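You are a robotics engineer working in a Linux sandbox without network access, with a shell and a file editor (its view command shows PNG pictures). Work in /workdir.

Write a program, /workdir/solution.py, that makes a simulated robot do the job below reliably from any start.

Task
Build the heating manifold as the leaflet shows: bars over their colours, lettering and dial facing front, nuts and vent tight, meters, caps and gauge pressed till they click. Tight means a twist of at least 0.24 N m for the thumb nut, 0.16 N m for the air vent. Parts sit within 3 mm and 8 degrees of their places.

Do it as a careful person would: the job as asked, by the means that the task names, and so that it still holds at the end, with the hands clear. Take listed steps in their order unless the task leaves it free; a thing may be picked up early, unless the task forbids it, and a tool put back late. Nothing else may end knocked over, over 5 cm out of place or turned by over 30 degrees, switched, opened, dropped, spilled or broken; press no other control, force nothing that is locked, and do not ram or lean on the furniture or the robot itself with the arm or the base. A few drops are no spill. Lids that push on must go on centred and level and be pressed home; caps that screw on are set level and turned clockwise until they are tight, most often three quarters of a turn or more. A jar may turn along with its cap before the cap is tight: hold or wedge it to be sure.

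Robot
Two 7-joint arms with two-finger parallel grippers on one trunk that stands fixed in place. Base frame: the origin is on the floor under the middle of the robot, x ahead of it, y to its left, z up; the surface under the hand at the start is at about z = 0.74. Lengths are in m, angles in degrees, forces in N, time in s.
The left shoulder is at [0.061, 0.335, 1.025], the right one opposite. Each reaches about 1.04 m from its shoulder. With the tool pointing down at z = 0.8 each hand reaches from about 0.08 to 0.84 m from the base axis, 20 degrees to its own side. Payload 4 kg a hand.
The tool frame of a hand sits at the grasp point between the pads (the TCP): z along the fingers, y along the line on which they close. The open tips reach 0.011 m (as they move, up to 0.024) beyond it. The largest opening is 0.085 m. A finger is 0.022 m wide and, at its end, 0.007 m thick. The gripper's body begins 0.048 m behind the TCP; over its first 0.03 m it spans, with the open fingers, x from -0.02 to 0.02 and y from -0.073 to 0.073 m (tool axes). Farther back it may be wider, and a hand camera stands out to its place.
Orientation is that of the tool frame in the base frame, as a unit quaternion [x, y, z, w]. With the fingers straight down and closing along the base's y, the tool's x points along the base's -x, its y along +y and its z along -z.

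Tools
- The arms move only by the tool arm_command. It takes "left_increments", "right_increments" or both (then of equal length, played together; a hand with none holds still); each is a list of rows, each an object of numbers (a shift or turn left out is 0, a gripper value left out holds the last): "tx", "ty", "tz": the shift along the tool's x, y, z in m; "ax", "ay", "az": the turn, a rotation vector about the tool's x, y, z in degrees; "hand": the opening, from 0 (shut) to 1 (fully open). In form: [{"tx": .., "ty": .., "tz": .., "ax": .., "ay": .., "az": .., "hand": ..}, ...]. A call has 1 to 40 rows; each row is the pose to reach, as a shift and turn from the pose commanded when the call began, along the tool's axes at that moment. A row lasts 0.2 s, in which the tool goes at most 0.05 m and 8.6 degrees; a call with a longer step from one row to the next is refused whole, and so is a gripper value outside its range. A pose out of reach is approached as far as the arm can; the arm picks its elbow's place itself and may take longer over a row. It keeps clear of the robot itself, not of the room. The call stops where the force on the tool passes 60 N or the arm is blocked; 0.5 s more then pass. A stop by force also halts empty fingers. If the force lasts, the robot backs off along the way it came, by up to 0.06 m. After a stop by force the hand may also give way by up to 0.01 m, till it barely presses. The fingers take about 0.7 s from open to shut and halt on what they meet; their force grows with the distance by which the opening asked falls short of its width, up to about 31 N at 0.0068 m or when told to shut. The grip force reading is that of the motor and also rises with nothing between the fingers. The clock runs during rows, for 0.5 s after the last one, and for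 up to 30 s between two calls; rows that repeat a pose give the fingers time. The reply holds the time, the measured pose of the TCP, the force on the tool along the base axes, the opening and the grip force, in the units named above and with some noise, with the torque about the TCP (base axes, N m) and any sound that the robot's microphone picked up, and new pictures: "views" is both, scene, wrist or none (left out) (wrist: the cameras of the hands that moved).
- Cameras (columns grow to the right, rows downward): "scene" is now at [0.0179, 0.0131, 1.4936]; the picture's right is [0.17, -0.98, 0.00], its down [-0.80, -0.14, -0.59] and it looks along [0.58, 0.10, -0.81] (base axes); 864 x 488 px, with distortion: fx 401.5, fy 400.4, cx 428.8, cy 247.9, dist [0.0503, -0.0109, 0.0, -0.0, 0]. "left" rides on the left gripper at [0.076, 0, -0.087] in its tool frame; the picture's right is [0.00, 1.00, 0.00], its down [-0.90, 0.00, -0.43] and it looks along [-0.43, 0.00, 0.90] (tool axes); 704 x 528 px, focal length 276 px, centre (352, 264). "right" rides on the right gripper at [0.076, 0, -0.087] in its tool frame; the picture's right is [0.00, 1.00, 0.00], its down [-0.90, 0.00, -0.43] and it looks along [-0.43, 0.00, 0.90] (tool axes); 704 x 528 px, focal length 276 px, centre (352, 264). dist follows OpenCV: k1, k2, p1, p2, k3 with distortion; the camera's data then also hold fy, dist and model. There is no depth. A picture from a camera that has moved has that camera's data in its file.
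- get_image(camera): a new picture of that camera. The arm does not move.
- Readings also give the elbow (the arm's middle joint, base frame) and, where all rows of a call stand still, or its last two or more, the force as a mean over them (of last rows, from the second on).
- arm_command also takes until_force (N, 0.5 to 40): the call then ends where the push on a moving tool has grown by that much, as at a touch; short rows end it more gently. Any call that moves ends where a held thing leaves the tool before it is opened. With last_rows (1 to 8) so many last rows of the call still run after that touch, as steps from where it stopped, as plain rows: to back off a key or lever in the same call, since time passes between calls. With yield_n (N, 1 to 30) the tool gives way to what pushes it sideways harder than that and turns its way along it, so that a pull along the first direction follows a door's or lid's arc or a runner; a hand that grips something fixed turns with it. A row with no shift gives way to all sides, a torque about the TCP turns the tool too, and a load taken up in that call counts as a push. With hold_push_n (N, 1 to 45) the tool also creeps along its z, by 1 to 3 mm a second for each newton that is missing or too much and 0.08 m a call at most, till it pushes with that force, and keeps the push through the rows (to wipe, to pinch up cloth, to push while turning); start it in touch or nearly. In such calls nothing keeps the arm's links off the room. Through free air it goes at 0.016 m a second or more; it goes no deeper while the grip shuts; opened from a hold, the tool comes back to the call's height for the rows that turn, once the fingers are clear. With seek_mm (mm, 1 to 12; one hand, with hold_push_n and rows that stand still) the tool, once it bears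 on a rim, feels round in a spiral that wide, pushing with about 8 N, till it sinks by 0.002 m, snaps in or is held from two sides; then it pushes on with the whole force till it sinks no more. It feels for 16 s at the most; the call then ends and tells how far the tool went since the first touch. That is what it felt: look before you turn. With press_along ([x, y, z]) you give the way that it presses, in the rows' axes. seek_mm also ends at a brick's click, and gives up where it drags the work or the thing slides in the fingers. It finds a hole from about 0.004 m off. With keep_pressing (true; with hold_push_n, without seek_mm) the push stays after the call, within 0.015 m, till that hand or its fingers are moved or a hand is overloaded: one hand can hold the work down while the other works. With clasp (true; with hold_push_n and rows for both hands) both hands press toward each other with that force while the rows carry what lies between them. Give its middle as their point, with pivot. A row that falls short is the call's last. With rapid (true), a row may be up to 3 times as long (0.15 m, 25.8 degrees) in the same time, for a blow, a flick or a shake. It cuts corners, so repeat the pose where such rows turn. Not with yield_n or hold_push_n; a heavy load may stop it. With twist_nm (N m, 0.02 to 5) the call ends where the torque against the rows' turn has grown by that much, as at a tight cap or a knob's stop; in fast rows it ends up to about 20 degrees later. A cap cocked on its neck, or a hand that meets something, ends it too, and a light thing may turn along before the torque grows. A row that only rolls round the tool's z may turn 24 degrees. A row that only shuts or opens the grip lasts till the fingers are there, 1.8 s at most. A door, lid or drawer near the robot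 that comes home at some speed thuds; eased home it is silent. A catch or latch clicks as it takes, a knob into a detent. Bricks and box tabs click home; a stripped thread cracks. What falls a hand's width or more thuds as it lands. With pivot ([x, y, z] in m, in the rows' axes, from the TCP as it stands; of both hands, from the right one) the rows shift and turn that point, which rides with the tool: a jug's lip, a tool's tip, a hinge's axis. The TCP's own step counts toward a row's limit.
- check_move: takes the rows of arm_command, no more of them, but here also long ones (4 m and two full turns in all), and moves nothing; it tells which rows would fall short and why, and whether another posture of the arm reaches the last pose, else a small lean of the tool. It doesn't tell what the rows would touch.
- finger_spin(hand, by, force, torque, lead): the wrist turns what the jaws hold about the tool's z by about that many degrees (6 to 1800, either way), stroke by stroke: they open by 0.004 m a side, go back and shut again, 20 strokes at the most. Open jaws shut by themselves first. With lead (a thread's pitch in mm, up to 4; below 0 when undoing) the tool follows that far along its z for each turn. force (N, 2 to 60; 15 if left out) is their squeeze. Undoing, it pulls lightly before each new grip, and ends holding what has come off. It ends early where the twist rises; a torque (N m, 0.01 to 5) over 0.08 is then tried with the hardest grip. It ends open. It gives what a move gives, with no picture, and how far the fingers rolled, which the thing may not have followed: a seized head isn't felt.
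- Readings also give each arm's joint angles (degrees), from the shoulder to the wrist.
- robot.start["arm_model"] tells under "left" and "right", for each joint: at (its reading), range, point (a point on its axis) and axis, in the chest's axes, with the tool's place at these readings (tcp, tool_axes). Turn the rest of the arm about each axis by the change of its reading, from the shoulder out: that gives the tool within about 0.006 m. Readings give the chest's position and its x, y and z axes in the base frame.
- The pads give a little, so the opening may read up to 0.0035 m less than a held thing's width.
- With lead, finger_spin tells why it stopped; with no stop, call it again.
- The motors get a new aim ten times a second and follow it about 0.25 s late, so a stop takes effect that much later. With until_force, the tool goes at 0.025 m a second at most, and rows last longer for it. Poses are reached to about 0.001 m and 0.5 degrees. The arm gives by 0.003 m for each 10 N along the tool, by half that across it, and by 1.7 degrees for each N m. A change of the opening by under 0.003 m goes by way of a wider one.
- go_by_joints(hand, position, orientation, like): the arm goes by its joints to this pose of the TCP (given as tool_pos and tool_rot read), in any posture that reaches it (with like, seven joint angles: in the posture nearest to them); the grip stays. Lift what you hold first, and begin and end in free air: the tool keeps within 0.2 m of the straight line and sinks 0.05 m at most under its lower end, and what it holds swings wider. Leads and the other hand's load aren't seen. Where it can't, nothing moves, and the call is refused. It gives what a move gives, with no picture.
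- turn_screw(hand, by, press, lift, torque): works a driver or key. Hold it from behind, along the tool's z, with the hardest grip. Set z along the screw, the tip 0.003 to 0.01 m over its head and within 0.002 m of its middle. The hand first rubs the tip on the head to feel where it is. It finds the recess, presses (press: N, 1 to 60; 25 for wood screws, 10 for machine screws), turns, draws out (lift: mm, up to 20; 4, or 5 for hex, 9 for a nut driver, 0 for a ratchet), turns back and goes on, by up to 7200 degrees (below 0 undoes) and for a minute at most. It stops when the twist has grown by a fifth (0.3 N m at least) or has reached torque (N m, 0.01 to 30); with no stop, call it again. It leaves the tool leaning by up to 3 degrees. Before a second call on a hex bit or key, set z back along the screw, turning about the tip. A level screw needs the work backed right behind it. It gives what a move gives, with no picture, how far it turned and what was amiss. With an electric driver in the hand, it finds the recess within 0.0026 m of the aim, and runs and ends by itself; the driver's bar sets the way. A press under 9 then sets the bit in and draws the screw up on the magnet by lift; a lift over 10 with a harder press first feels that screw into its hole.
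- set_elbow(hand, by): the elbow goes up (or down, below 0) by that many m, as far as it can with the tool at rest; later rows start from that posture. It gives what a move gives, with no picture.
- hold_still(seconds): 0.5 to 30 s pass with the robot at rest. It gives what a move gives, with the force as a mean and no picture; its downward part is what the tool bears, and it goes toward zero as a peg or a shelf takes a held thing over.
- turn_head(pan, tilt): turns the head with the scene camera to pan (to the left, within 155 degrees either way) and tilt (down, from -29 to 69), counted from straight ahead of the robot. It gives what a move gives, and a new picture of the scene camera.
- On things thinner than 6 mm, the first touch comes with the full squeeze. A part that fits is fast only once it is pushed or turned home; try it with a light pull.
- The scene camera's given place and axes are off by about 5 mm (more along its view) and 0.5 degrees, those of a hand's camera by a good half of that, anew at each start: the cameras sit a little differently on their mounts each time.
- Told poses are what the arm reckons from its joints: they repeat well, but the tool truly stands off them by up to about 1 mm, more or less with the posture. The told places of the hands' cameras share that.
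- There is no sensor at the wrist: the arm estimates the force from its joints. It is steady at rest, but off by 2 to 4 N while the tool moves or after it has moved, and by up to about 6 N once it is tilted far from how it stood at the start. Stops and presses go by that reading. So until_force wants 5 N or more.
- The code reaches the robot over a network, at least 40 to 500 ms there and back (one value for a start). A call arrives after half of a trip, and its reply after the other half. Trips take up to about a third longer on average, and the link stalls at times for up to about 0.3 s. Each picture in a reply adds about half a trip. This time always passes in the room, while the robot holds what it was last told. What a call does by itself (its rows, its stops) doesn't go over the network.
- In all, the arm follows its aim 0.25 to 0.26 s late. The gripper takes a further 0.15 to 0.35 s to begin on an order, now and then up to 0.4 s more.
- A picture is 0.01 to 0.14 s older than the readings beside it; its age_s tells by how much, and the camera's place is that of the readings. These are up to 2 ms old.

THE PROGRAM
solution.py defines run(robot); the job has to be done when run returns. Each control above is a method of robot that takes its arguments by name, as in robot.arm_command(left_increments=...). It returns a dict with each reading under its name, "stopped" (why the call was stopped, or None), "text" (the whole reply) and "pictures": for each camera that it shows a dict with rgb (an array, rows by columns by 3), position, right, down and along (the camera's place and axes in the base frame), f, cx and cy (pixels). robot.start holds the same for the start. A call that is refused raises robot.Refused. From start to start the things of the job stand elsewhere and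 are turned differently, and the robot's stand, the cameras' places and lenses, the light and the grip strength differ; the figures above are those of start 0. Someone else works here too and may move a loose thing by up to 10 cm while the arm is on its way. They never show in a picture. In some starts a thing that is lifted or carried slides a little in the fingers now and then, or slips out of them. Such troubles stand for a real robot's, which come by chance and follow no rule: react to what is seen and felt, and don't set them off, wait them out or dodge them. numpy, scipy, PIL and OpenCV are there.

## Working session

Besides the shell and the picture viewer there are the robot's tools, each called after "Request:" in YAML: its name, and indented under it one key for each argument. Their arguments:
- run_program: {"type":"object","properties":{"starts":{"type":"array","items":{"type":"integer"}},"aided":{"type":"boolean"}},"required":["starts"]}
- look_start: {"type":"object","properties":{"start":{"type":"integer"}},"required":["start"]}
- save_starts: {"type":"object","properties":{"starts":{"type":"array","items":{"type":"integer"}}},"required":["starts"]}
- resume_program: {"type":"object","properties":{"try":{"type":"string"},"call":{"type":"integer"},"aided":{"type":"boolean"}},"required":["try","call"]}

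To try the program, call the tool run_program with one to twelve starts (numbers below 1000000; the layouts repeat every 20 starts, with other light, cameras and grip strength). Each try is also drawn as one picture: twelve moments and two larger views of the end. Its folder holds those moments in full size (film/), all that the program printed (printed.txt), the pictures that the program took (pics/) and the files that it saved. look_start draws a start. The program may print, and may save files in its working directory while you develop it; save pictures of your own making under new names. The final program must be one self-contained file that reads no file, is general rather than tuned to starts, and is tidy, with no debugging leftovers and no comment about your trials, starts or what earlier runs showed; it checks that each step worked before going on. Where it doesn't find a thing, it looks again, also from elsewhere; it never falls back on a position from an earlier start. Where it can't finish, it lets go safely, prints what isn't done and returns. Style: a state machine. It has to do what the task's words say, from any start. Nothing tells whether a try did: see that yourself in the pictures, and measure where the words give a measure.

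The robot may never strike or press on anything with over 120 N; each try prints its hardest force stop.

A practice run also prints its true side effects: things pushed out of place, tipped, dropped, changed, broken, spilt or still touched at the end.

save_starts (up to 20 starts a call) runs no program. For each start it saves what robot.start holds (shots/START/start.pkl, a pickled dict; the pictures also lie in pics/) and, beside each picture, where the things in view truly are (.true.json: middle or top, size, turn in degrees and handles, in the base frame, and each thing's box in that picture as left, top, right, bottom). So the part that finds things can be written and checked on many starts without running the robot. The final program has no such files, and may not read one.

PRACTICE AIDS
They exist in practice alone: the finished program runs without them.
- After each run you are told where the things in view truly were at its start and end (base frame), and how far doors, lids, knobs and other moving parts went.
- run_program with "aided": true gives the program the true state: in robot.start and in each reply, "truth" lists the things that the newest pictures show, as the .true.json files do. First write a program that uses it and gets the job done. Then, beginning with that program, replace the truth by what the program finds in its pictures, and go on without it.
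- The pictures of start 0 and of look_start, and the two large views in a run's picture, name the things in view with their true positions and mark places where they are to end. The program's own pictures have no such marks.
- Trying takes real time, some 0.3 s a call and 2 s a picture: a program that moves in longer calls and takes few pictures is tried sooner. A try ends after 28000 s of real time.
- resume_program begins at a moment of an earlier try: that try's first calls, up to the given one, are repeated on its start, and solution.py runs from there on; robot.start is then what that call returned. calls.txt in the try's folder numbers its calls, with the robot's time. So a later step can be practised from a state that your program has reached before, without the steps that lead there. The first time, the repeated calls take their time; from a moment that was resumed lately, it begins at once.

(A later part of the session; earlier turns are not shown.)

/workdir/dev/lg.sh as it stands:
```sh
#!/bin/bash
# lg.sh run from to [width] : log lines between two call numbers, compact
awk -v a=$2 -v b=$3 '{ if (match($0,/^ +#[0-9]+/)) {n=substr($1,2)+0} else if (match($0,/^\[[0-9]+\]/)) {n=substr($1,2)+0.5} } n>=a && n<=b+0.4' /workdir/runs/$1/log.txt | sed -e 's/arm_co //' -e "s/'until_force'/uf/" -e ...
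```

Request:
run_program:
  starts: [5,6,11,9,113,116,118,119]
  aided: true

```text
start 5: the program ran to its end; ended at 1017 s after 442 calls; force stops 0; side effects: none; picture: runs/018_start5/film.png
truly, at the start (base frame, m): manifold bracket middle [0.572, 0.041, 0.789], turned -88.0 degrees; red manifold bar middle [0.733, 0.396, 0.78], turned -94.0 degrees; blue manifold bar middle [0.661, 0.4, 0.78], turned -94.0 degrees; clamp strap middle [0.404, 0.081, 0.748], turned -136.0 degrees; clamp strap middle [0.49, 0.283, 0.748], turned -4.0 degrees; red lock collar middle [0.554, -0.425, 0.752], turned 115.0 degrees; valve insert middle [0.492, -0.278, 0.755], turned 47.0 degrees; red lock collar middle [0.737, 0.024, 0.752], turned -145.0 degrees; valve insert middle [0.806, -0.271, 0.755], turned -172.0 degrees; red lock collar middle [0.674, -0.481, 0.752], turned 35.0 degrees; valve insert middle [0.714, 0.138, 0.755], turned -103.0 degrees; thumb nut middle [0.472, 0.396, 0.749], turned -120.0 degrees; thumb nut middle [0.538, 0.489, 0.749], turned -69.0 degrees; flow meter middle [0.731, -0.175, 0.775], turned -90.0 degrees; blue valve cap middle [0.511, -0.201, 0.759], turned 54.0 degrees; flow meter middle [0.732, -0.235, 0.775], turned -90.0 degrees
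truly, at the end (base frame, m): manifold bracket middle [0.572, 0.041, 0.789], turned -88.0 degrees; red manifold bar middle [0.527, 0.039, 0.794], turned -88.0 degrees; blue manifold bar middle [0.617, 0.043, 0.794], turned -88.0 degrees; clamp strap middle [0.576, -0.084, 0.814], turned -88.0 degrees; clamp strap middle [0.569, 0.166, 0.814], turned 92.0 degrees; red lock collar middle [0.527, 0.067, 0.824], turned -167.0 degrees; red lock collar middle [0.524, 0.118, 0.824], turned -172.0 degrees; red lock collar middle [0.529, 0.017, 0.824], turned 112.0 degrees; thumb nut middle [0.568, 0.165, 0.831], turned 155.0 degrees; thumb nut middle [0.577, -0.084, 0.831], turned 169.0 degrees; flow meter middle [0.525, 0.117, 0.844], turned -91.0 degrees; blue valve cap middle [0.615, 0.121, 0.831], turned 40.0 degrees; flow meter middle [0.526, 0.067, 0.844], turned -28.0 degrees; blue valve cap middle [0.617, 0.071, 0.831], turned -52.0 degrees; flow meter middle [0.528, 0.017, 0.844], turned -89.0 degrees; blue valve cap middle [0.618, 0.021, 0.831], turned -33.0 degrees
The manifold is built.

start 6: the program ran to its end; ended at 1082 s after 454 calls; force stops 0; side effects: none; picture: runs/018_start6/film.png
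truly, at the start (base frame, m): manifold bracket middle [0.577, 0.062, 0.789], turned -92.0 degrees; red manifold bar middle [0.748, 0.447, 0.78], turned -80.0 degrees; blue manifold bar middle [0.677, 0.435, 0.78], turned -80.0 degrees; clamp strap middle [0.367, 0.219, 0.748], turned -107.0 degrees; clamp strap middle [0.498, 0.311, 0.748], turned -33.0 degrees; red lock collar middle [0.445, 0.101, 0.752], turned 98.0 degrees; valve insert middle [0.717, -0.471, 0.755], turned -37.0 degrees; red lock collar middle [0.435, -0.008, 0.752], turned 13.0 degrees; valve insert middle [0.722, -0.012, 0.755], turned -62.0 degrees; red lock collar middle [0.325, -0.123, 0.752], turned -119.0 degrees; valve insert middle [0.343, -0.007, 0.755], turned -4.0 degrees; thumb nut middle [0.391, 0.366, 0.749], turned -129.0 degrees; thumb nut middle [0.572, 0.411, 0.749], turned -116.0 degrees; flow meter middle [0.747, -0.204, 0.775], turned -94.0 degrees; blue valve cap middle [0.522, -0.153, 0.759], turned -58.0 degrees; flow meter middle [0.743, -0.264, 0.775], turned -94.0 degrees
truly, at the end (base frame, m): manifold bracket middle [0.577, 0.062, 0.789], turned -92.0 degrees; red manifold bar middle [0.532, 0.064, 0.794], turned -92.0 degrees; blue manifold bar middle [0.621, 0.062, 0.794], turned -92.0 degrees; clamp strap middle [0.572, -0.062, 0.814], turned -92.0 degrees; clamp strap middle [0.581, 0.187, 0.814], turned -92.0 degrees; red lock collar middle [0.536, 0.143, 0.824], turned 96.0 degrees; red lock collar middle [0.534, 0.093, 0.824], turned -5.0 degrees; red lock collar middle [0.532, 0.042, 0.824], turned -106.0 degrees; thumb nut middle [0.572, -0.063, 0.831], turned -172.0 degrees; thumb nut middle [0.582, 0.187, 0.831], turned 168.0 degrees; flow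 meter middle [0.535, 0.142, 0.844], turned -31.0 degrees; blue valve cap middle [0.624, 0.14, 0.831], turned -77.0 degrees; flow meter middle [0.533, 0.092, 0.844], turned -32.0 degrees; blue valve cap middle [0.622, 0.09, 0.831], turned -52.0 degrees; flow meter middle [0.531, 0.042, 0.844], turned -90.0 degrees; blue valve cap middle [0.62, 0.04, 0.831], turned -16.0 degrees
strap 2: the fingers met something
strap 2: the strap is not where it was
The manifold is built.

start 11: the program ran to its end; ended at 686 s after 256 calls; force stops 0; side effects: none; picture: runs/018_start11/film.png
truly, at the start (base frame, m): manifold bracket middle [0.572, 0.059, 0.789], turned -91.0 degrees; red manifold bar middle [0.754, 0.448, 0.78], turned -85.0 degrees; blue manifold bar middle [0.682, 0.442, 0.78], turned -85.0 degrees; clamp strap middle [0.459, 0.382, 0.748], turned 114.0 degrees; clamp strap middle [0.725, 0.028, 0.748], turned -150.0 degrees; red lock collar middle [0.485, -0.189, 0.752], turned 147.0 degrees; valve insert middle [0.781, -0.344, 0.755], turned -153.0 degrees; red lock collar middle [0.789, -0.23, 0.752], turned 111.0 degrees; valve insert middle [0.414, 0.057, 0.755], turned -18.0 degrees; red lock collar middle [0.403, -0.323, 0.752], turned -82.0 degrees; valve insert middle [0.497, -0.264, 0.755], turned -108.0 degrees; thumb nut middle [0.462, 0.462, 0.749], turned -52.0 degrees; thumb nut middle [0.567, 0.456, 0.749], turned -170.0 degrees; flow meter middle [0.723, -0.166, 0.775], turned -92.0 degrees; blue valve cap middle [0.585, -0.131, 0.759], turned -89.0 degrees; flow meter middle [0.721, -0.226, 0.775], turned -92.0 degrees
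truly, at the end (base frame, m): manifold bracket middle [0.576, 0.062, 0.789], turned -92.0 degrees; red manifold bar middle [0.532, 0.065, 0.794], turned -92.0 degrees; blue manifold bar middle [0.621, 0.061, 0.794], turned -92.0 degrees; clamp strap middle [0.571, -0.062, 0.814], turned 87.0 degrees; clamp strap middle [0.581, 0.186, 0.814], turned -94.0 degrees; red lock collar middle [0.485, -0.189, 0.752], turned 147.0 degrees; valve insert middle [0.781, -0.344, 0.755], turned -153.0 degrees; red lock collar middle [0.789, -0.23, 0.752], turned 111.0 degrees; valve insert middle [0.414, 0.057, 0.755], turned -18.0 degrees; red lock collar middle [0.403, -0.323, 0.752], turned -82.0 degrees; valve insert middle [0.497, -0.264, 0.755], turned -108.0 degrees; thumb nut middle [0.47, 0.441, 0.749], turned 90.0 degrees; thumb nut middle [0.582, 0.187, 0.831], turned 169.0 degrees; flow meter middle [0.723, -0.166, 0.775], turned -92.0 degrees; blue valve cap middle [0.585, -0.131, 0.759], turned -89.0 degrees; flow meter middle [0.721, -0.226, 0.775], turned -92.0 degrees
strap 1: the strap is not where it was
strap 2: stopped in row 1 (left hand): the held thing left the tool; the commanded pose is now the measured one
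thumb nut 1: the fingers are 36 mm apart, and not on the part
thumb nut 1: the thumb nut is not where it was
thumb nut 1: the fingers met something
thumb nut 1: the thumb nut on its side is not where it was
thumb nut 1: the thumb nut on its side is not where it was
thumb nut 1: it does not go on
thumb nut 1: it does not go on
thumb nut 1: it does not go on
thumb nut 1: the fingers are 13 mm apart, and not on the part
Not done: thumb nut 1, thumb nut 2, insert 1, insert 2, insert 3, cap 1, cap 2, cap 3, air vent, meter 1, meter 2, meter 3, collar 1, collar 2, collar 3, gauge

start 9: the program ran to its end; ended at 776 s after 286 calls; force stops 0; side effects: none; picture: runs/018_start9/film.png
truly, at the start (base frame, m): manifold bracket middle [0.549, 0.049, 0.789], turned 67.0 degrees; red manifold bar middle [0.746, 0.395, 0.78], turned -90.0 degrees; blue manifold bar middle [0.674, 0.395, 0.78], turned -90.0 degrees; clamp strap middle [0.513, 0.555, 0.748], turned -165.0 degrees; clamp strap middle [0.551, 0.315, 0.748], turned -24.0 degrees; red lock collar middle [0.371, -0.285, 0.752], turned 170.0 degrees; valve insert middle [0.715, 0.07, 0.755], turned 141.0 degrees; red lock collar middle [0.83, -0.231, 0.752], turned -81.0 degrees; valve insert middle [0.734, -0.081, 0.755], turned -19.0 degrees; red lock collar middle [0.469, -0.393, 0.752], turned -8.0 degrees; valve insert middle [0.83, -0.282, 0.755], turned 29.0 degrees; thumb nut middle [0.433, 0.456, 0.749], turned -77.0 degrees; thumb nut middle [0.455, 0.352, 0.749], turned -103.0 degrees; flow meter middle [0.733, -0.201, 0.775], turned -96.0 degrees; blue valve cap middle [0.505, -0.172, 0.759], turned -57.0 degrees; flow meter middle [0.726, -0.261, 0.775], turned -96.0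 degrees
truly, at the end (base frame, m): manifold bracket middle [0.556, 0.065, 0.789], turned 68.0 degrees; red manifold bar middle [0.598, 0.049, 0.794], turned 68.0 degrees; blue manifold bar middle [0.516, 0.083, 0.794], turned 68.0 degrees; clamp strap middle [0.604, 0.18, 0.814], turned 67.0 degrees; clamp strap middle [0.509, -0.049, 0.814], turned -113.0 degrees; red lock collar middle [0.371, -0.285, 0.752], turned 170.0 degrees; valve insert middle [0.715, 0.07, 0.755], turned 141.0 degrees; red lock collar middle [0.83, -0.231, 0.752], turned -81.0 degrees; valve insert middle [0.734, -0.081, 0.755], turned -19.0 degrees; red lock collar middle [0.469, -0.393, 0.752], turned -8.0 degrees; valve insert middle [0.83, -0.282, 0.755], turned 29.0 degrees; thumb nut middle [0.434, 0.456, 0.749], turned -77.0 degrees; thumb nut middle [0.509, -0.05, 0.832], turned 134.0 degrees; flow meter middle [0.733, -0.201, 0.775], turned -96.0 degrees; blue valve cap middle [0.505, -0.172, 0.759], turned -57.0 degrees; flow meter middle [0.726, -0.261, 0.775], turned -96.0 degrees
thumb nut 1: stopped in row 5 (right hand): the held thing left the tool; the commanded pose is now the measured one
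thumb nut 1: the thumb nut is not where it was
thumb nut 1: the fingers met something
thumb nut 1: the thumb nut on its side is not where it was
thumb nut 1: the manifold is not where it was
thumb nut 1: it does not go on
thumb nut 1: it does not go on
thumb nut 1: it does not go on
Not done: thumb nut 1, thumb nut 2, insert 1, insert 2, insert 3, cap 1, cap 2, cap 3, air vent, meter 1, meter 2, meter 3, collar 1, collar 2, collar 3, gauge

start 113: the program ran to its end; ended at 1135 s after 436 calls; force stops 0; side effects: none; picture: runs/018_start113/film.png
truly, at the start (base frame, m): manifold bracket middle [0.609, 0.008, 0.789], turned -88.0 degrees; red manifold bar middle [0.789, 0.362, 0.78], turned -87.0 degrees; blue manifold bar middle [0.717, 0.358, 0.78], turned -87.0 degrees; clamp strap middle [0.494, 0.275, 0.748], turned -48.0 degrees; clamp strap middle [0.742, 0.045, 0.748], turned 0.0 degrees; red lock collar middle [0.752, -0.064, 0.752], turned 69.0 degrees; valve insert middle [0.547, -0.241, 0.755], turned -33.0 degrees; red lock collar middle [0.746, -0.494, 0.752], turned 6.0 degrees; valve insert middle [0.743, -0.117, 0.755], turned -161.0 degrees; red lock collar middle [0.687, -0.519, 0.752], turned 150.0 degrees; valve insert middle [0.462, -0.32, 0.755], turned 10.0 degrees; thumb nut middle [0.636, 0.347, 0.749], turned -105.0 degrees; thumb nut middle [0.645, 0.417, 0.749], turned 85.0 degrees; flow meter middle [0.78, -0.225, 0.775], turned -92.0 degrees; blue valve cap middle [0.525, -0.188, 0.759], turned -87.0 degrees; flow meter middle [0.778, -0.285, 0.775], turned -92.0 degrees
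truly, at the end (base frame, m): manifold bracket middle [0.609, 0.008, 0.789], turned -88.0 degrees; red manifold bar middle [0.564, 0.006, 0.794], turned -87.0 degrees; blue manifold bar middle [0.654, 0.01, 0.794], turned -88.0 degrees; clamp strap middle [0.615, -0.117, 0.814], turned -88.0 degrees; clamp strap middle [0.603, 0.133, 0.814], turned 92.0 degrees; red lock collar middle [0.561, 0.085, 0.824], turned 125.0 degrees; valve insert middle [0.653, 0.038, 0.828], turned -27.0 degrees; red lock collar middle [0.563, 0.035, 0.824], turned 77.0 degrees; red lock collar middle [0.566, -0.016, 0.824], turned -132.0 degrees; valve insert middle [0.655, -0.013, 0.828], turned 32.0 degrees; thumb nut middle [0.604, 0.133, 0.831], turned 178.0 degrees; thumb nut middle [0.614, -0.117, 0.831], turned -8.0 degrees; flow meter middle [0.561, 0.084, 0.844], turned -20.0 degrees; blue valve cap middle [0.651, 0.087, 0.831], turned -71.0 degrees; flow meter middle [0.563, 0.034, 0.844], turned -27.0 degrees; blue valve cap middle [0.655, -0.012, 0.831], turned -14.0 degrees
The manifold is built.

start 116: the program ran to its end; ended at 1082 s after 455 calls; force stops 0; side effects: none; picture: runs/018_start116/film.png
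truly, at the start (base frame, m): manifold bracket middle [0.646, -0.007, 0.789], turned -89.0 degrees; red manifold bar middle [0.788, 0.379, 0.78], turned -91.0 degrees; blue manifold bar middle [0.716, 0.38, 0.78], turned -91.0 degrees; clamp strap middle [0.447, 0.149, 0.748], turned 97.0 degrees; clamp strap middle [0.378, 0.297, 0.748], turned 143.0 degrees; red lock collar middle [0.4, -0.236, 0.752], turned -13.0 degrees; valve insert middle [0.661, -0.46, 0.755], turned 63.0 degrees; red lock collar middle [0.46, -0.314, 0.752], turned -41.0 degrees; valve insert middle [0.801, -0.113, 0.755], turned 175.0 degrees; red lock collar middle [0.455, -0.085, 0.752], turned 115.0 degrees; valve insert middle [0.604, -0.447, 0.755], turned -99.0 degrees; thumb nut middle [0.573, 0.398, 0.749], turned 85.0 degrees; thumb nut middle [0.63, 0.319, 0.749], turned -119.0 degrees; flow meter middle [0.792, -0.224, 0.775], turned -92.0 degrees; blue valve cap middle [0.608, -0.212, 0.759], turned -99.0 degrees; flow meter middle [0.79, -0.284, 0.775], turned -92.0 degrees
truly, at the end (base frame, m): manifold bracket middle [0.646, -0.007, 0.789], turned -89.0 degrees; red manifold bar middle [0.601, -0.007, 0.794], turned -89.0 degrees; blue manifold bar middle [0.692, -0.006, 0.794], turned -89.0 degrees; clamp strap middle [0.645, 0.118, 0.814], turned 91.0 degrees; clamp strap middle [0.65, -0.132, 0.814], turned -89.0 degrees; red lock collar middle [0.6, 0.02, 0.824], turned 31.0 degrees; valve insert middle [0.692, -0.028, 0.828], turned 91.0 degrees; red lock collar middle [0.602, -0.029, 0.824], turned 19.0 degrees; red lock collar middle [0.601, 0.071, 0.824], turned 146.0 degrees; valve insert middle [0.692, 0.022, 0.828], turned -29.0 degrees; thumb nut middle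 [0.649, -0.132, 0.831], turned -5.0 degrees; thumb nut middle [0.644, 0.118, 0.831], turned 171.0 degrees; flow meter middle [0.6, 0.071, 0.844], turned -29.0 degrees; blue valve cap middle [0.691, 0.072, 0.832], turned -99.0 degrees; flow meter middle [0.601, 0.021, 0.844], turned -33.0 degrees; blue valve cap middle [0.691, 0.022, 0.831], turned -53.0 degrees
The manifold is built.

start 118: the program ran to its end; ended at 1281 s after 506 calls; force stops 0; side effects: none; picture: runs/018_start118/film.png
truly, at the start (base frame, m): manifold bracket middle [0.518, 0.076, 0.789], turned -168.0 degrees; red manifold bar middle [0.73, 0.418, 0.78], turned -89.0 degrees; blue manifold bar middle [0.658, 0.417, 0.78], turned -89.0 degrees; clamp strap middle [0.521, 0.321, 0.748], turned -173.0 degrees; clamp strap middle [0.589, 0.277, 0.748], turned -3.0 degrees; red lock collar middle [0.589, -0.107, 0.752], turned -179.0 degrees; valve insert middle [0.642, -0.437, 0.755], turned -40.0 degrees; red lock collar middle [0.437, -0.34, 0.752], turned 123.0 degrees; valve insert middle [0.638, -0.092, 0.755], turned 53.0 degrees; red lock collar middle [0.334, -0.161, 0.752], turned 5.0 degrees; valve insert middle [0.81, -0.23, 0.755], turned -91.0 degrees; thumb nut middle [0.404, 0.341, 0.749], turned -100.0 degrees; thumb nut middle [0.581, 0.502, 0.749], turned -70.0 degrees; flow meter middle [0.72, -0.174, 0.775], turned -92.0 degrees; blue valve cap middle [0.526, -0.17, 0.759], turned -116.0 degrees; flow meter middle [0.718, -0.234, 0.775], turned -92.0 degrees
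truly, at the end (base frame, m): manifold bracket middle [0.518, 0.076, 0.789], turned -168.0 degrees; red manifold bar middle [0.508, 0.12, 0.794], turned -168.0 degrees; blue manifold bar middle [0.527, 0.032, 0.794], turned -168.0 degrees; clamp strap middle [0.395, 0.049, 0.814], turned -168.0 degrees; clamp strap middle [0.64, 0.102, 0.814], turned 12.0 degrees; red lock collar middle [0.585, 0.136, 0.824], turned -153.0 degrees; red lock collar middle [0.487, 0.116, 0.824], turned 165.0 degrees; red lock collar middle [0.536, 0.126, 0.824], turned 47.0 degrees; thumb nut middle [0.395, 0.05, 0.831], turned 147.0 degrees; thumb nut middle [0.64, 0.102, 0.831], turned -152.0 degrees; flow meter middle [0.585, 0.136, 0.844], turned -47.0 degrees; blue valve cap middle [0.603, 0.048, 0.831], turned -90.0 degrees; flow meter middle [0.536, 0.126, 0.844], turned -46.0 degrees; blue valve cap middle [0.554, 0.038, 0.831], turned -40.0 degrees; flow meter middle [0.487, 0.116, 0.844], turned -108.0 degrees; blue valve cap middle [0.505, 0.027, 0.831], turned -14.0 degrees
thumb nut 1: the fingers are 0 mm apart, and not on the part
thumb nut 1: the thumb nut is not where it was
The manifold is built.

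start 119: the program ran to its end; ended at 649 s after 274 calls; force stops 0; side effects: none; picture: runs/018_start119/film.png
truly, at the start (base frame, m): manifold bracket middle [0.496, -0.115, 0.789], turned -23.0 degrees; red manifold bar middle [0.735, 0.218, 0.78], turned -87.0 degrees; blue manifold bar middle [0.663, 0.214, 0.78], turned -87.0 degrees; clamp strap middle [0.407, 0.173, 0.748], turned -175.0 degrees; clamp strap middle [0.54, 0.129, 0.748], turned 11.0 degrees; red lock collar middle [0.337, -0.423, 0.752], turned 175.0 degrees; valve insert middle [0.702, -0.125, 0.755], turned 83.0 degrees; red lock collar middle [0.578, -0.643, 0.752], turned -3.0 degrees; valve insert middle [0.837, -0.357, 0.755], turned 148.0 degrees; red lock collar middle [0.451, -0.404, 0.752], turned -114.0 degrees; valve insert middle [0.831, -0.407, 0.755], turned -112.0 degrees; thumb nut middle [0.523, 0.253, 0.749], turned -114.0 degrees; thumb nut middle [0.588, 0.346, 0.749], turned -88.0 degrees; flow meter middle [0.731, -0.338, 0.775], turned -92.0 degrees; blue valve cap middle [0.528, -0.306, 0.759], turned -89.0 degrees; flow meter middle [0.728, -0.398, 0.775], turned -92.0 degrees
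truly, at the end (base frame, m): manifold bracket middle [0.496, -0.115, 0.789], turned -23.0 degrees; red manifold bar middle [0.478, -0.157, 0.794], turned -23.0 degrees; blue manifold bar middle [0.513, -0.074, 0.794], turned -23.0 degrees; clamp strap middle [0.38, -0.067, 0.814], turned 157.0 degrees; clamp strap middle [0.611, -0.164, 0.814], turned -23.0 degrees; red lock collar middle [0.337, -0.423, 0.752], turned 175.0 degrees; valve insert middle [0.441, -0.044, 0.828], turned 97.0 degrees; red lock collar middle [0.578, -0.643, 0.752], turned -3.0 degrees; valve insert middle [0.837, -0.357, 0.755], turned 148.0 degrees; red lock collar middle [0.451, -0.404, 0.752], turned -114.0 degrees; valve insert middle [0.487, -0.063, 0.828], turned -83.0 degrees; thumb nut middle [0.38, -0.067, 0.831], turned 135.0 degrees; thumb nut middle [0.611, -0.163, 0.831], turned 174.0 degrees; flow meter middle [0.731, -0.338, 0.775], turned -92.0 degrees; blue valve cap middle [0.528, -0.306, 0.759], turned -89.0 degrees; flow meter middle [0.728, -0.398, 0.775], turned -92.0 degrees
strap 2: stopped in row 2 (right hand): the held thing left the tool; the commanded pose is now the measured one
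strap 2: the strap is not where it was
strap 2: the strap is not where it was
insert 3: no insert can be taken hold of
insert 3: no insert can be taken hold of
insert 3: no insert can be taken hold of
Not done: insert 3, cap 1, cap 2, cap 3, air vent, meter 1, meter 2, meter 3, collar 1, collar 2, collar 3, gauge
```

```bash
cd /workdir; cat > dev/ev.sh <<'E'
#!/bin/bash
# ev.sh run pattern before after [nth] : compact log around the nth '>>' line matching
n=$(grep -n "^>> .*$2" /workdir/runs/$1/log.txt | sed -n "${5:-1}p" | cut -d: -f1)
sed -n "$((n-$3)),$((n+$4))p" /workdir/runs/$1/log.txt | grep -v "fit follow_slide" | sed -e 's/arm_co //' -e "s/'until_force'/uf/" -e "s/{'views': 'wrist'}/pic/" -e 's/ {} / /' -e 's/(\(left\|right\) hand)//' -e 's/^ *//' -e 's/, /,/g' -e 's/ T[-0-9.]* j3.* ey[-0-9]*//' -e 's/\.0\([],]\)/\1/g' -e 's/ -> / /' -e 's/datum.*//' -e 's/cpu.*//' | cut -c1-${6:-140}
E
chmod +x dev/ev.sh; dev/ev.sh 018_start9 "left the tool" 14 95
```

```text
T thumb nut [504,-67,832,-77,0]
#163 t406 r n5 [501.2,-66.9,846.4] w30.7 F[-13.2,-25.4,-10.8] g36   
T manifold bracket [557,66,789,68,0]
T red manifold bar [598,49,794,68,0]
T blue manifold bar [516,83,794,68,0]
T clamp strap [604,180,814,67,0]
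T clamp strap [509,-49,814,-113,0]
T thumb nut [509,-50,832,-87,0]
#164 t408 r n5 [506.3,-49.7,846.5] w31.2 F[-5.2,-13.3,-15.8] g36   
#165 t411 r n7 [503.2,-54.2,860.3] w40.0 F[0.3,1,-1.8] g0   
T thumb nut [509,-50,832,-99,0]
#166 t414 r n5 [506.2,-55.1,860.5] w30.7 F[11.7,15,14] g36   
T thumb nut [509,-50,832,-106,0]
#167 t415 r n5 [493.6,-76.8,833.4] w0.0 F[-0.9,0.6,0.2] g29 @ 5 : the held thing left the tool  
>> thumb nut 1: stopped in row 5 : the held thing left the tool; the commanded pose is now the measured one
[167] recover thumb nut 1
#168 t417 r n1 [493.6,-76.9,833.4] w40.0 F[-0.7,0.5,-0.9] g0   
#169 t419 r n4 [494.6,-77.4,852.4] w40.0 F[0,-0.4,-2] g0   
#170 t421 set_el r n0 {'by': 0.3} [494.6,-76.9,852.1] w40.0 F[-0.1,-0.1,-0.5] g0   
#171 t423 r n4 [493.9,-76.7,873.2] w40.0 F[-0.7,0.4,-0.1] g0   
#172 t424 r n1 pic [493.9,-76.7,873] w85.3 F[-0.5,0.7,-0.6] g0   
[172] choose thumb nut 1
[172] inspect thumb nut 1
match thumb nut None
#173 t428 r n15 pic [500,-65.3,911] w85.3 F[-0.7,0.5,-0.6] g0   
match thumb nut None
#174 t433 r n21 pic [501,-66.1,910.7] w85.3 F[-0.8,-0.2,-1.2] g0   
match thumb nut None
[174] regrip thumb nut 1
#175 t435 set_el r n0 {'by': 0.3} [500.7,-66,910.5] w85.3 F[-0.8,0.9,-0.7] g0   
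#176 t438 r n16 [350.3,-354.9,1069.6] w85.3 F[-0.5,0.7,-2.1] g0   
#177 t442 l n16 pic [499.2,-65.7,883.2] w85.3 F[0.1,-0.1,0] g0   
match thumb nut None
#178 t444 l n1 [499.3,-65.3,883.5] w40.0 F[-0.1,-0.4,-0.4] g0   
#179 t445 l n2 [500.1,-65.6,866.6] w40.0 F[-0.3,-0.3,0.8] g0   
#180 t446 l n5 {uf: 12} [500,-64.8,863.6] w40.0 F[-0.6,-0.3,1.8] g0 @ 4 : TOUCH  
>> thumb nut 1: the thumb nut is not where it was
>> thumb nut 1: the fingers met something
[180] recover thumb nut 1
#181 t447 l n1 [500.2,-64.8,863.7] w40.0 F[-0.5,-0.6,1.4] g0   
#182 t448 l n4 [500.6,-64.9,881.8] w40.0 F[-0.3,-0.5,-1] g0   
#183 t449 l n2 [500.6,-64.9,897.2] w40.0 F[-0.2,-0.6,-1.3] g0   
#184 t451 l n1 pic [500.6,-64.9,896.8] w85.3 F[-0.2,-0.9,-0.7] g0   
[184] choose thumb nut 1
[184] search thumb nut 1
#185 t455 l n16 [348.6,446.4,1068.3] w85.3 F[1.3,-2,-0.5] g0   
#186 t457 r n11 pic [502.4,-66.2,898.7] w85.3 F[-0.3,-0.6,-0.1] g0   
lacking ['thumb nut'] missing [] leaflet [793.5,45.9] 
thumb nut [434.1,456,740,0,0]
[186] choose thumb nut 1
[186] search thumb nut 1
#187 t461 r n14 pic [499.8,-65.7,899] w85.3 F[0.8,-0.2,-1.2] g0   
lacking ['thumb nut'] missing [] leaflet [793.5,45.9] 
thumb nut [434.1,456,740,0,0]
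[187] choose thumb nut 1
[187] search thumb nut 1
#188 t465 r n11 [350.2,-355.1,1069.8] w85.3 F[0.2,0.6,-0.9] g0   
#189 t468 l n14 pic [554.9,46.6,897.7] w85.3 F[-0.3,-0.5,-0.9] g0   
lacking [] missing [] leaflet [793.5,45.9] 
thumb nut [434.1,456,740,0,0]
thumb nut on its side [684.6,199.3,740,154.1,0]
[189] choose thumb nut 1
plan thumb nut 1 left thumb nut on its side [684.6,199.3,740,154.1,0] hand yaw 244 lean 0 RELAY thumb nut on its side[360,140,740,60,0] 
[189] approach thumb nut 1
#190 t474 l n18 pic [680.9,200.4,818.8] w85.3 F[0.2,-0.9,0.9] g0   
>> thumb nut 1: the thumb nut on its side is not where it was
plan thumb nut 1 left thumb nut on its side [684.6,199.3,740,154.1,0] hand yaw 244 lean 0 RELAY thumb nut on its side[360,140,740,60,0] 
[190] choose thumb nut 1
[190] search thumb nut 1
#191 t479 l n15 pic [684.5,199.9,899.3] w85.3 F[0.1,-0.4,-1.3] g0   
lacking ['thumb nut'] missing [] leaflet [793.5,45.9] 
thumb nut [434.1,456,740,0,0]
[191] choose thumb nut 1
[191] search thumb nut 1
#192 t483 l n14 pic [684.8,198.7,899.3] w85.3 F[-0.2,0,-0.2] g0   
lacking [] missing [] leaflet [793.5,45.9] 
thumb nut [434.1,456,740,0,0]
thumb nut on its side [677.8,159.1,740,154.9,0]
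[192] choose thumb nut 1
plan thumb nut 1 left thumb nut [434.1,456,740,0,0] hand yaw 195 lean -0  
[192] approach thumb nut 1
#193 t487 set_el l n0 {'by': 0.3} [684.7,198.5,899.3] w85.3 F[-0.1,0.1,-1.1] g0   
#194 t492 l n21 pic [434.5,456.1,804.1] w85.3 F[-0.3,0.3,1] g0   
plan thumb nut 1 left thumb nut [433.8,456.2,740,0,0] hand yaw 195 lean -0  
[194] grasp thumb nut 1
#195 t494 l n1 [434.6,456,804.5] w44.5 F[-0.4,0.4,0.5] g0   
#196 t495 l n2 [433.6,457.2,784.3] w44.5 F[-0.7,0.4,0.8] g0   
#197 t496 l n5 {uf: 12} [434.1,455.9,766.5] w44.5 F[0.7,-1.3,1.5] g0   
#198 t498 l n1 [434,455.8,766.5] w32.0 F[0.6,-1.2,1.3] g35   
T thumb nut [434,456,771,-77,0]
#199 t500 l n4 [434.6,456,788.5] w32.0 F[0.6,-1.3,-1.2] g33   
[199] carry thumb nut 1
#200 t501 set_el l n0 {'by': 0.3} [434.7,456,788.2] w32.0 F[0.8,-1,0] g36   
T thumb nut [500,-66,877,-160,0]
#201 t505 l n15 pic [500,-66,894.3] w32.0 F[-0.6,-0.1,-0.2] g36   
fit carry d [0.2,-0.7,0.2,0.3,0] at [549.7,49.2,739.6] q0.43
T thumb nut [499,-66,905,-159,0]
#202 t506 l n2 pic [499.6,-66.1,922.2] w32.0 F[-0.4,-0.8,-1.3] g36   
fit carry d [-4,-0.2,0.1,0.4,0] at [547.6,45.6,739.5] q0.38
>> thumb nut 1: the manifold is not where it was
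[202] recover thumb nut 1
#203 t507 l n1 [499.5,-65.4,922.2] w32.0 F[-0.6,-1.2,-0.9] g36   
```

```bash
cd /workdir && dev/lg.sh 018_start9 146 167 | sed -e 's/ -> / /' | grep -v "^T \(clamp\|red\|blue\)"; grep -c "" runs/018_start9/log.txt
```

```text
#146 t376 r n9 [504,-69.8,849] w31.7 F[4.3,-5.7,-0.5] g20 T0.14 j3,7 45,-46   
T thumb nut [500,-66,833,60,0]
#147 t379 r n8 [497,-59.9,848.2] w40.0 F[0.4,-1.6,0] g1 T0.05 j3,7 -46,15   
T thumb nut [500,-66,833,49,0]
#148 t381 r n5 [501.6,-62,848.5] w30.7 F[5.7,8.3,-1.1] g36 T0.12 j3,7 -43,6   
#149 t383 r n5 [502.7,-62.4,848.2] w30.7 F[12.5,11.8,0] g36 T0.08 j3,7 -40,-4   
T thumb nut [500,-66,833,27,0]
#150 t384 r n5 [503.2,-63,848.2] w30.7 F[16.5,18.4,-1.1] g36 T0.1 j3,7 -37,-13   
T manifold bracket [547,48,789,67,0]
T thumb nut [497,-67,833,16,0]
#151 t386 r n5 [500.9,-64.7,848.2] w30.7 F[20.3,17.8,0.1] g36 T0.13 j3,7 -35,-23   
T thumb nut [497,-67,833,5,0]
#152 t388 r n5 [500.3,-65.8,848.4] w30.7 F[20.5,17.5,-2.2] g36 T0.06 j3,7 -32,-32   
T thumb nut [496,-67,833,-7,0]
#153 t389 r n5 [500.3,-66.7,848.3] w30.7 F[22.1,16.6,-1.5] g36 T0.0 j3,7 -29,-41   
T thumb nut [496,-67,833,-18,0]
#154 t391 r n5 [500.2,-67.5,848.2] w30.7 F[20,12.3,-0.8] g36 T0.08 j3,7 -26,-50   
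T thumb nut [496,-67,833,-29,0]
#155 t392 r n5 [500,-67.9,848.3] w30.7 F[18.2,7.8,-2.4] g36 T0.0 j3,7 -23,-60   
T thumb nut [496,-67,833,3,0]
#156 t395 r n7 [490.6,-70.8,846.2] w40.3 F[1.5,-1.8,0.1] g2 T-0.09 j3,7 -66,4   
T thumb nut [496,-67,833,-9,0]
#157 t397 r n5 [494.6,-71.3,846.8] w30.7 F[-10.5,-14.6,3.5] g36 T0.06 j3,7 -63,-6   
T thumb nut [496,-67,833,-20,0]
#158 t399 r n5 [494,-70.6,846.8] w30.7 F[-22.4,-22.2,4.1] g36 T0.1 j3,7 -62,-16   
T thumb nut [496,-67,833,-32,0]
#159 t400 r n5 [493.8,-69.8,846.9] w30.7 F[-25.3,-20.4,3.8] g36 T0.12 j3,7 -59,-26   
T thumb nut [504,-67,833,-44,0]
#160 t402 r n5 [501.3,-68.2,846.4] w30.7 F[-23.9,-21.6,-1] g36 T0.05 j3,7 -57,-36   
T thumb nut [504,-67,832,-55,0]
#161 t403 r n5 [501.1,-67.7,846.3] w30.7 F[-18.6,-21.9,-2.7] g36 T0.01 j3,7 -54,-46   
T thumb nut [504,-67,832,-66,0]
#162 t405 r n5 [501.2,-67.3,846.4] w30.7 F[-15.5,-22.6,-7] g36 T-0.04 j3,7 -52,-56   
T thumb nut [504,-67,832,-77,0]
#163 t406 r n5 [501.2,-66.9,846.4] w30.7 F[-13.2,-25.4,-10.8] g36 T0.03 j3,7 -50,-66   
T manifold bracket [557,66,789,68,0]
T thumb nut [509,-50,832,-87,0]
#164 t408 r n5 [506.3,-49.7,846.5] w31.2 F[-5.2,-13.3,-15.8] g36 T-0.01 j3,7 -47,-75   
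#165 t411 r n7 [503.2,-54.2,860.3] w40.0 F[0.3,1,-1.8] g0 T0.03 j3,7 -77,-1   
T thumb nut [509,-50,832,-99,0]
#166 t414 r n5 [506.2,-55.1,860.5] w30.7 F[11.7,15,14] g36 T0.05 j3,7 -74,-11   
T thumb nut [509,-50,832,-106,0]
#167 t415 r n5 [493.6,-76.8,833.4] w0.0 F[-0.9,0.6,0.2] g29 T0.1 j3,7 -72,-17 @ 5 : the held thing left the tool  
>> thumb nut 1: stopped in row 5 : the held thing left the tool; the commanded pose is now the measured one
720
```

```bash
cd /workdir; wc src/*; ls runs 2>/dev/null | tail; ls
```

```text
  178   915  7252 src/a_geom.py
  218  1537 11804 src/b_parts.py
  200  1330 10863 src/c_vision.py
  193  1191 10638 src/d_bench.py
  177  1004  8741 src/e_arm.py
  153  1047  7757 src/f_plan.py
  498  2500 23463 src/g_machine.py
 1617  9524 80518 total
016_start112
017_start114
018_start11
018_start113
018_start116
018_start118
018_start119
018_start5
018_start6
018_start9
dev
pics
runs
shots
solution.py
src
src_v1
start0
```

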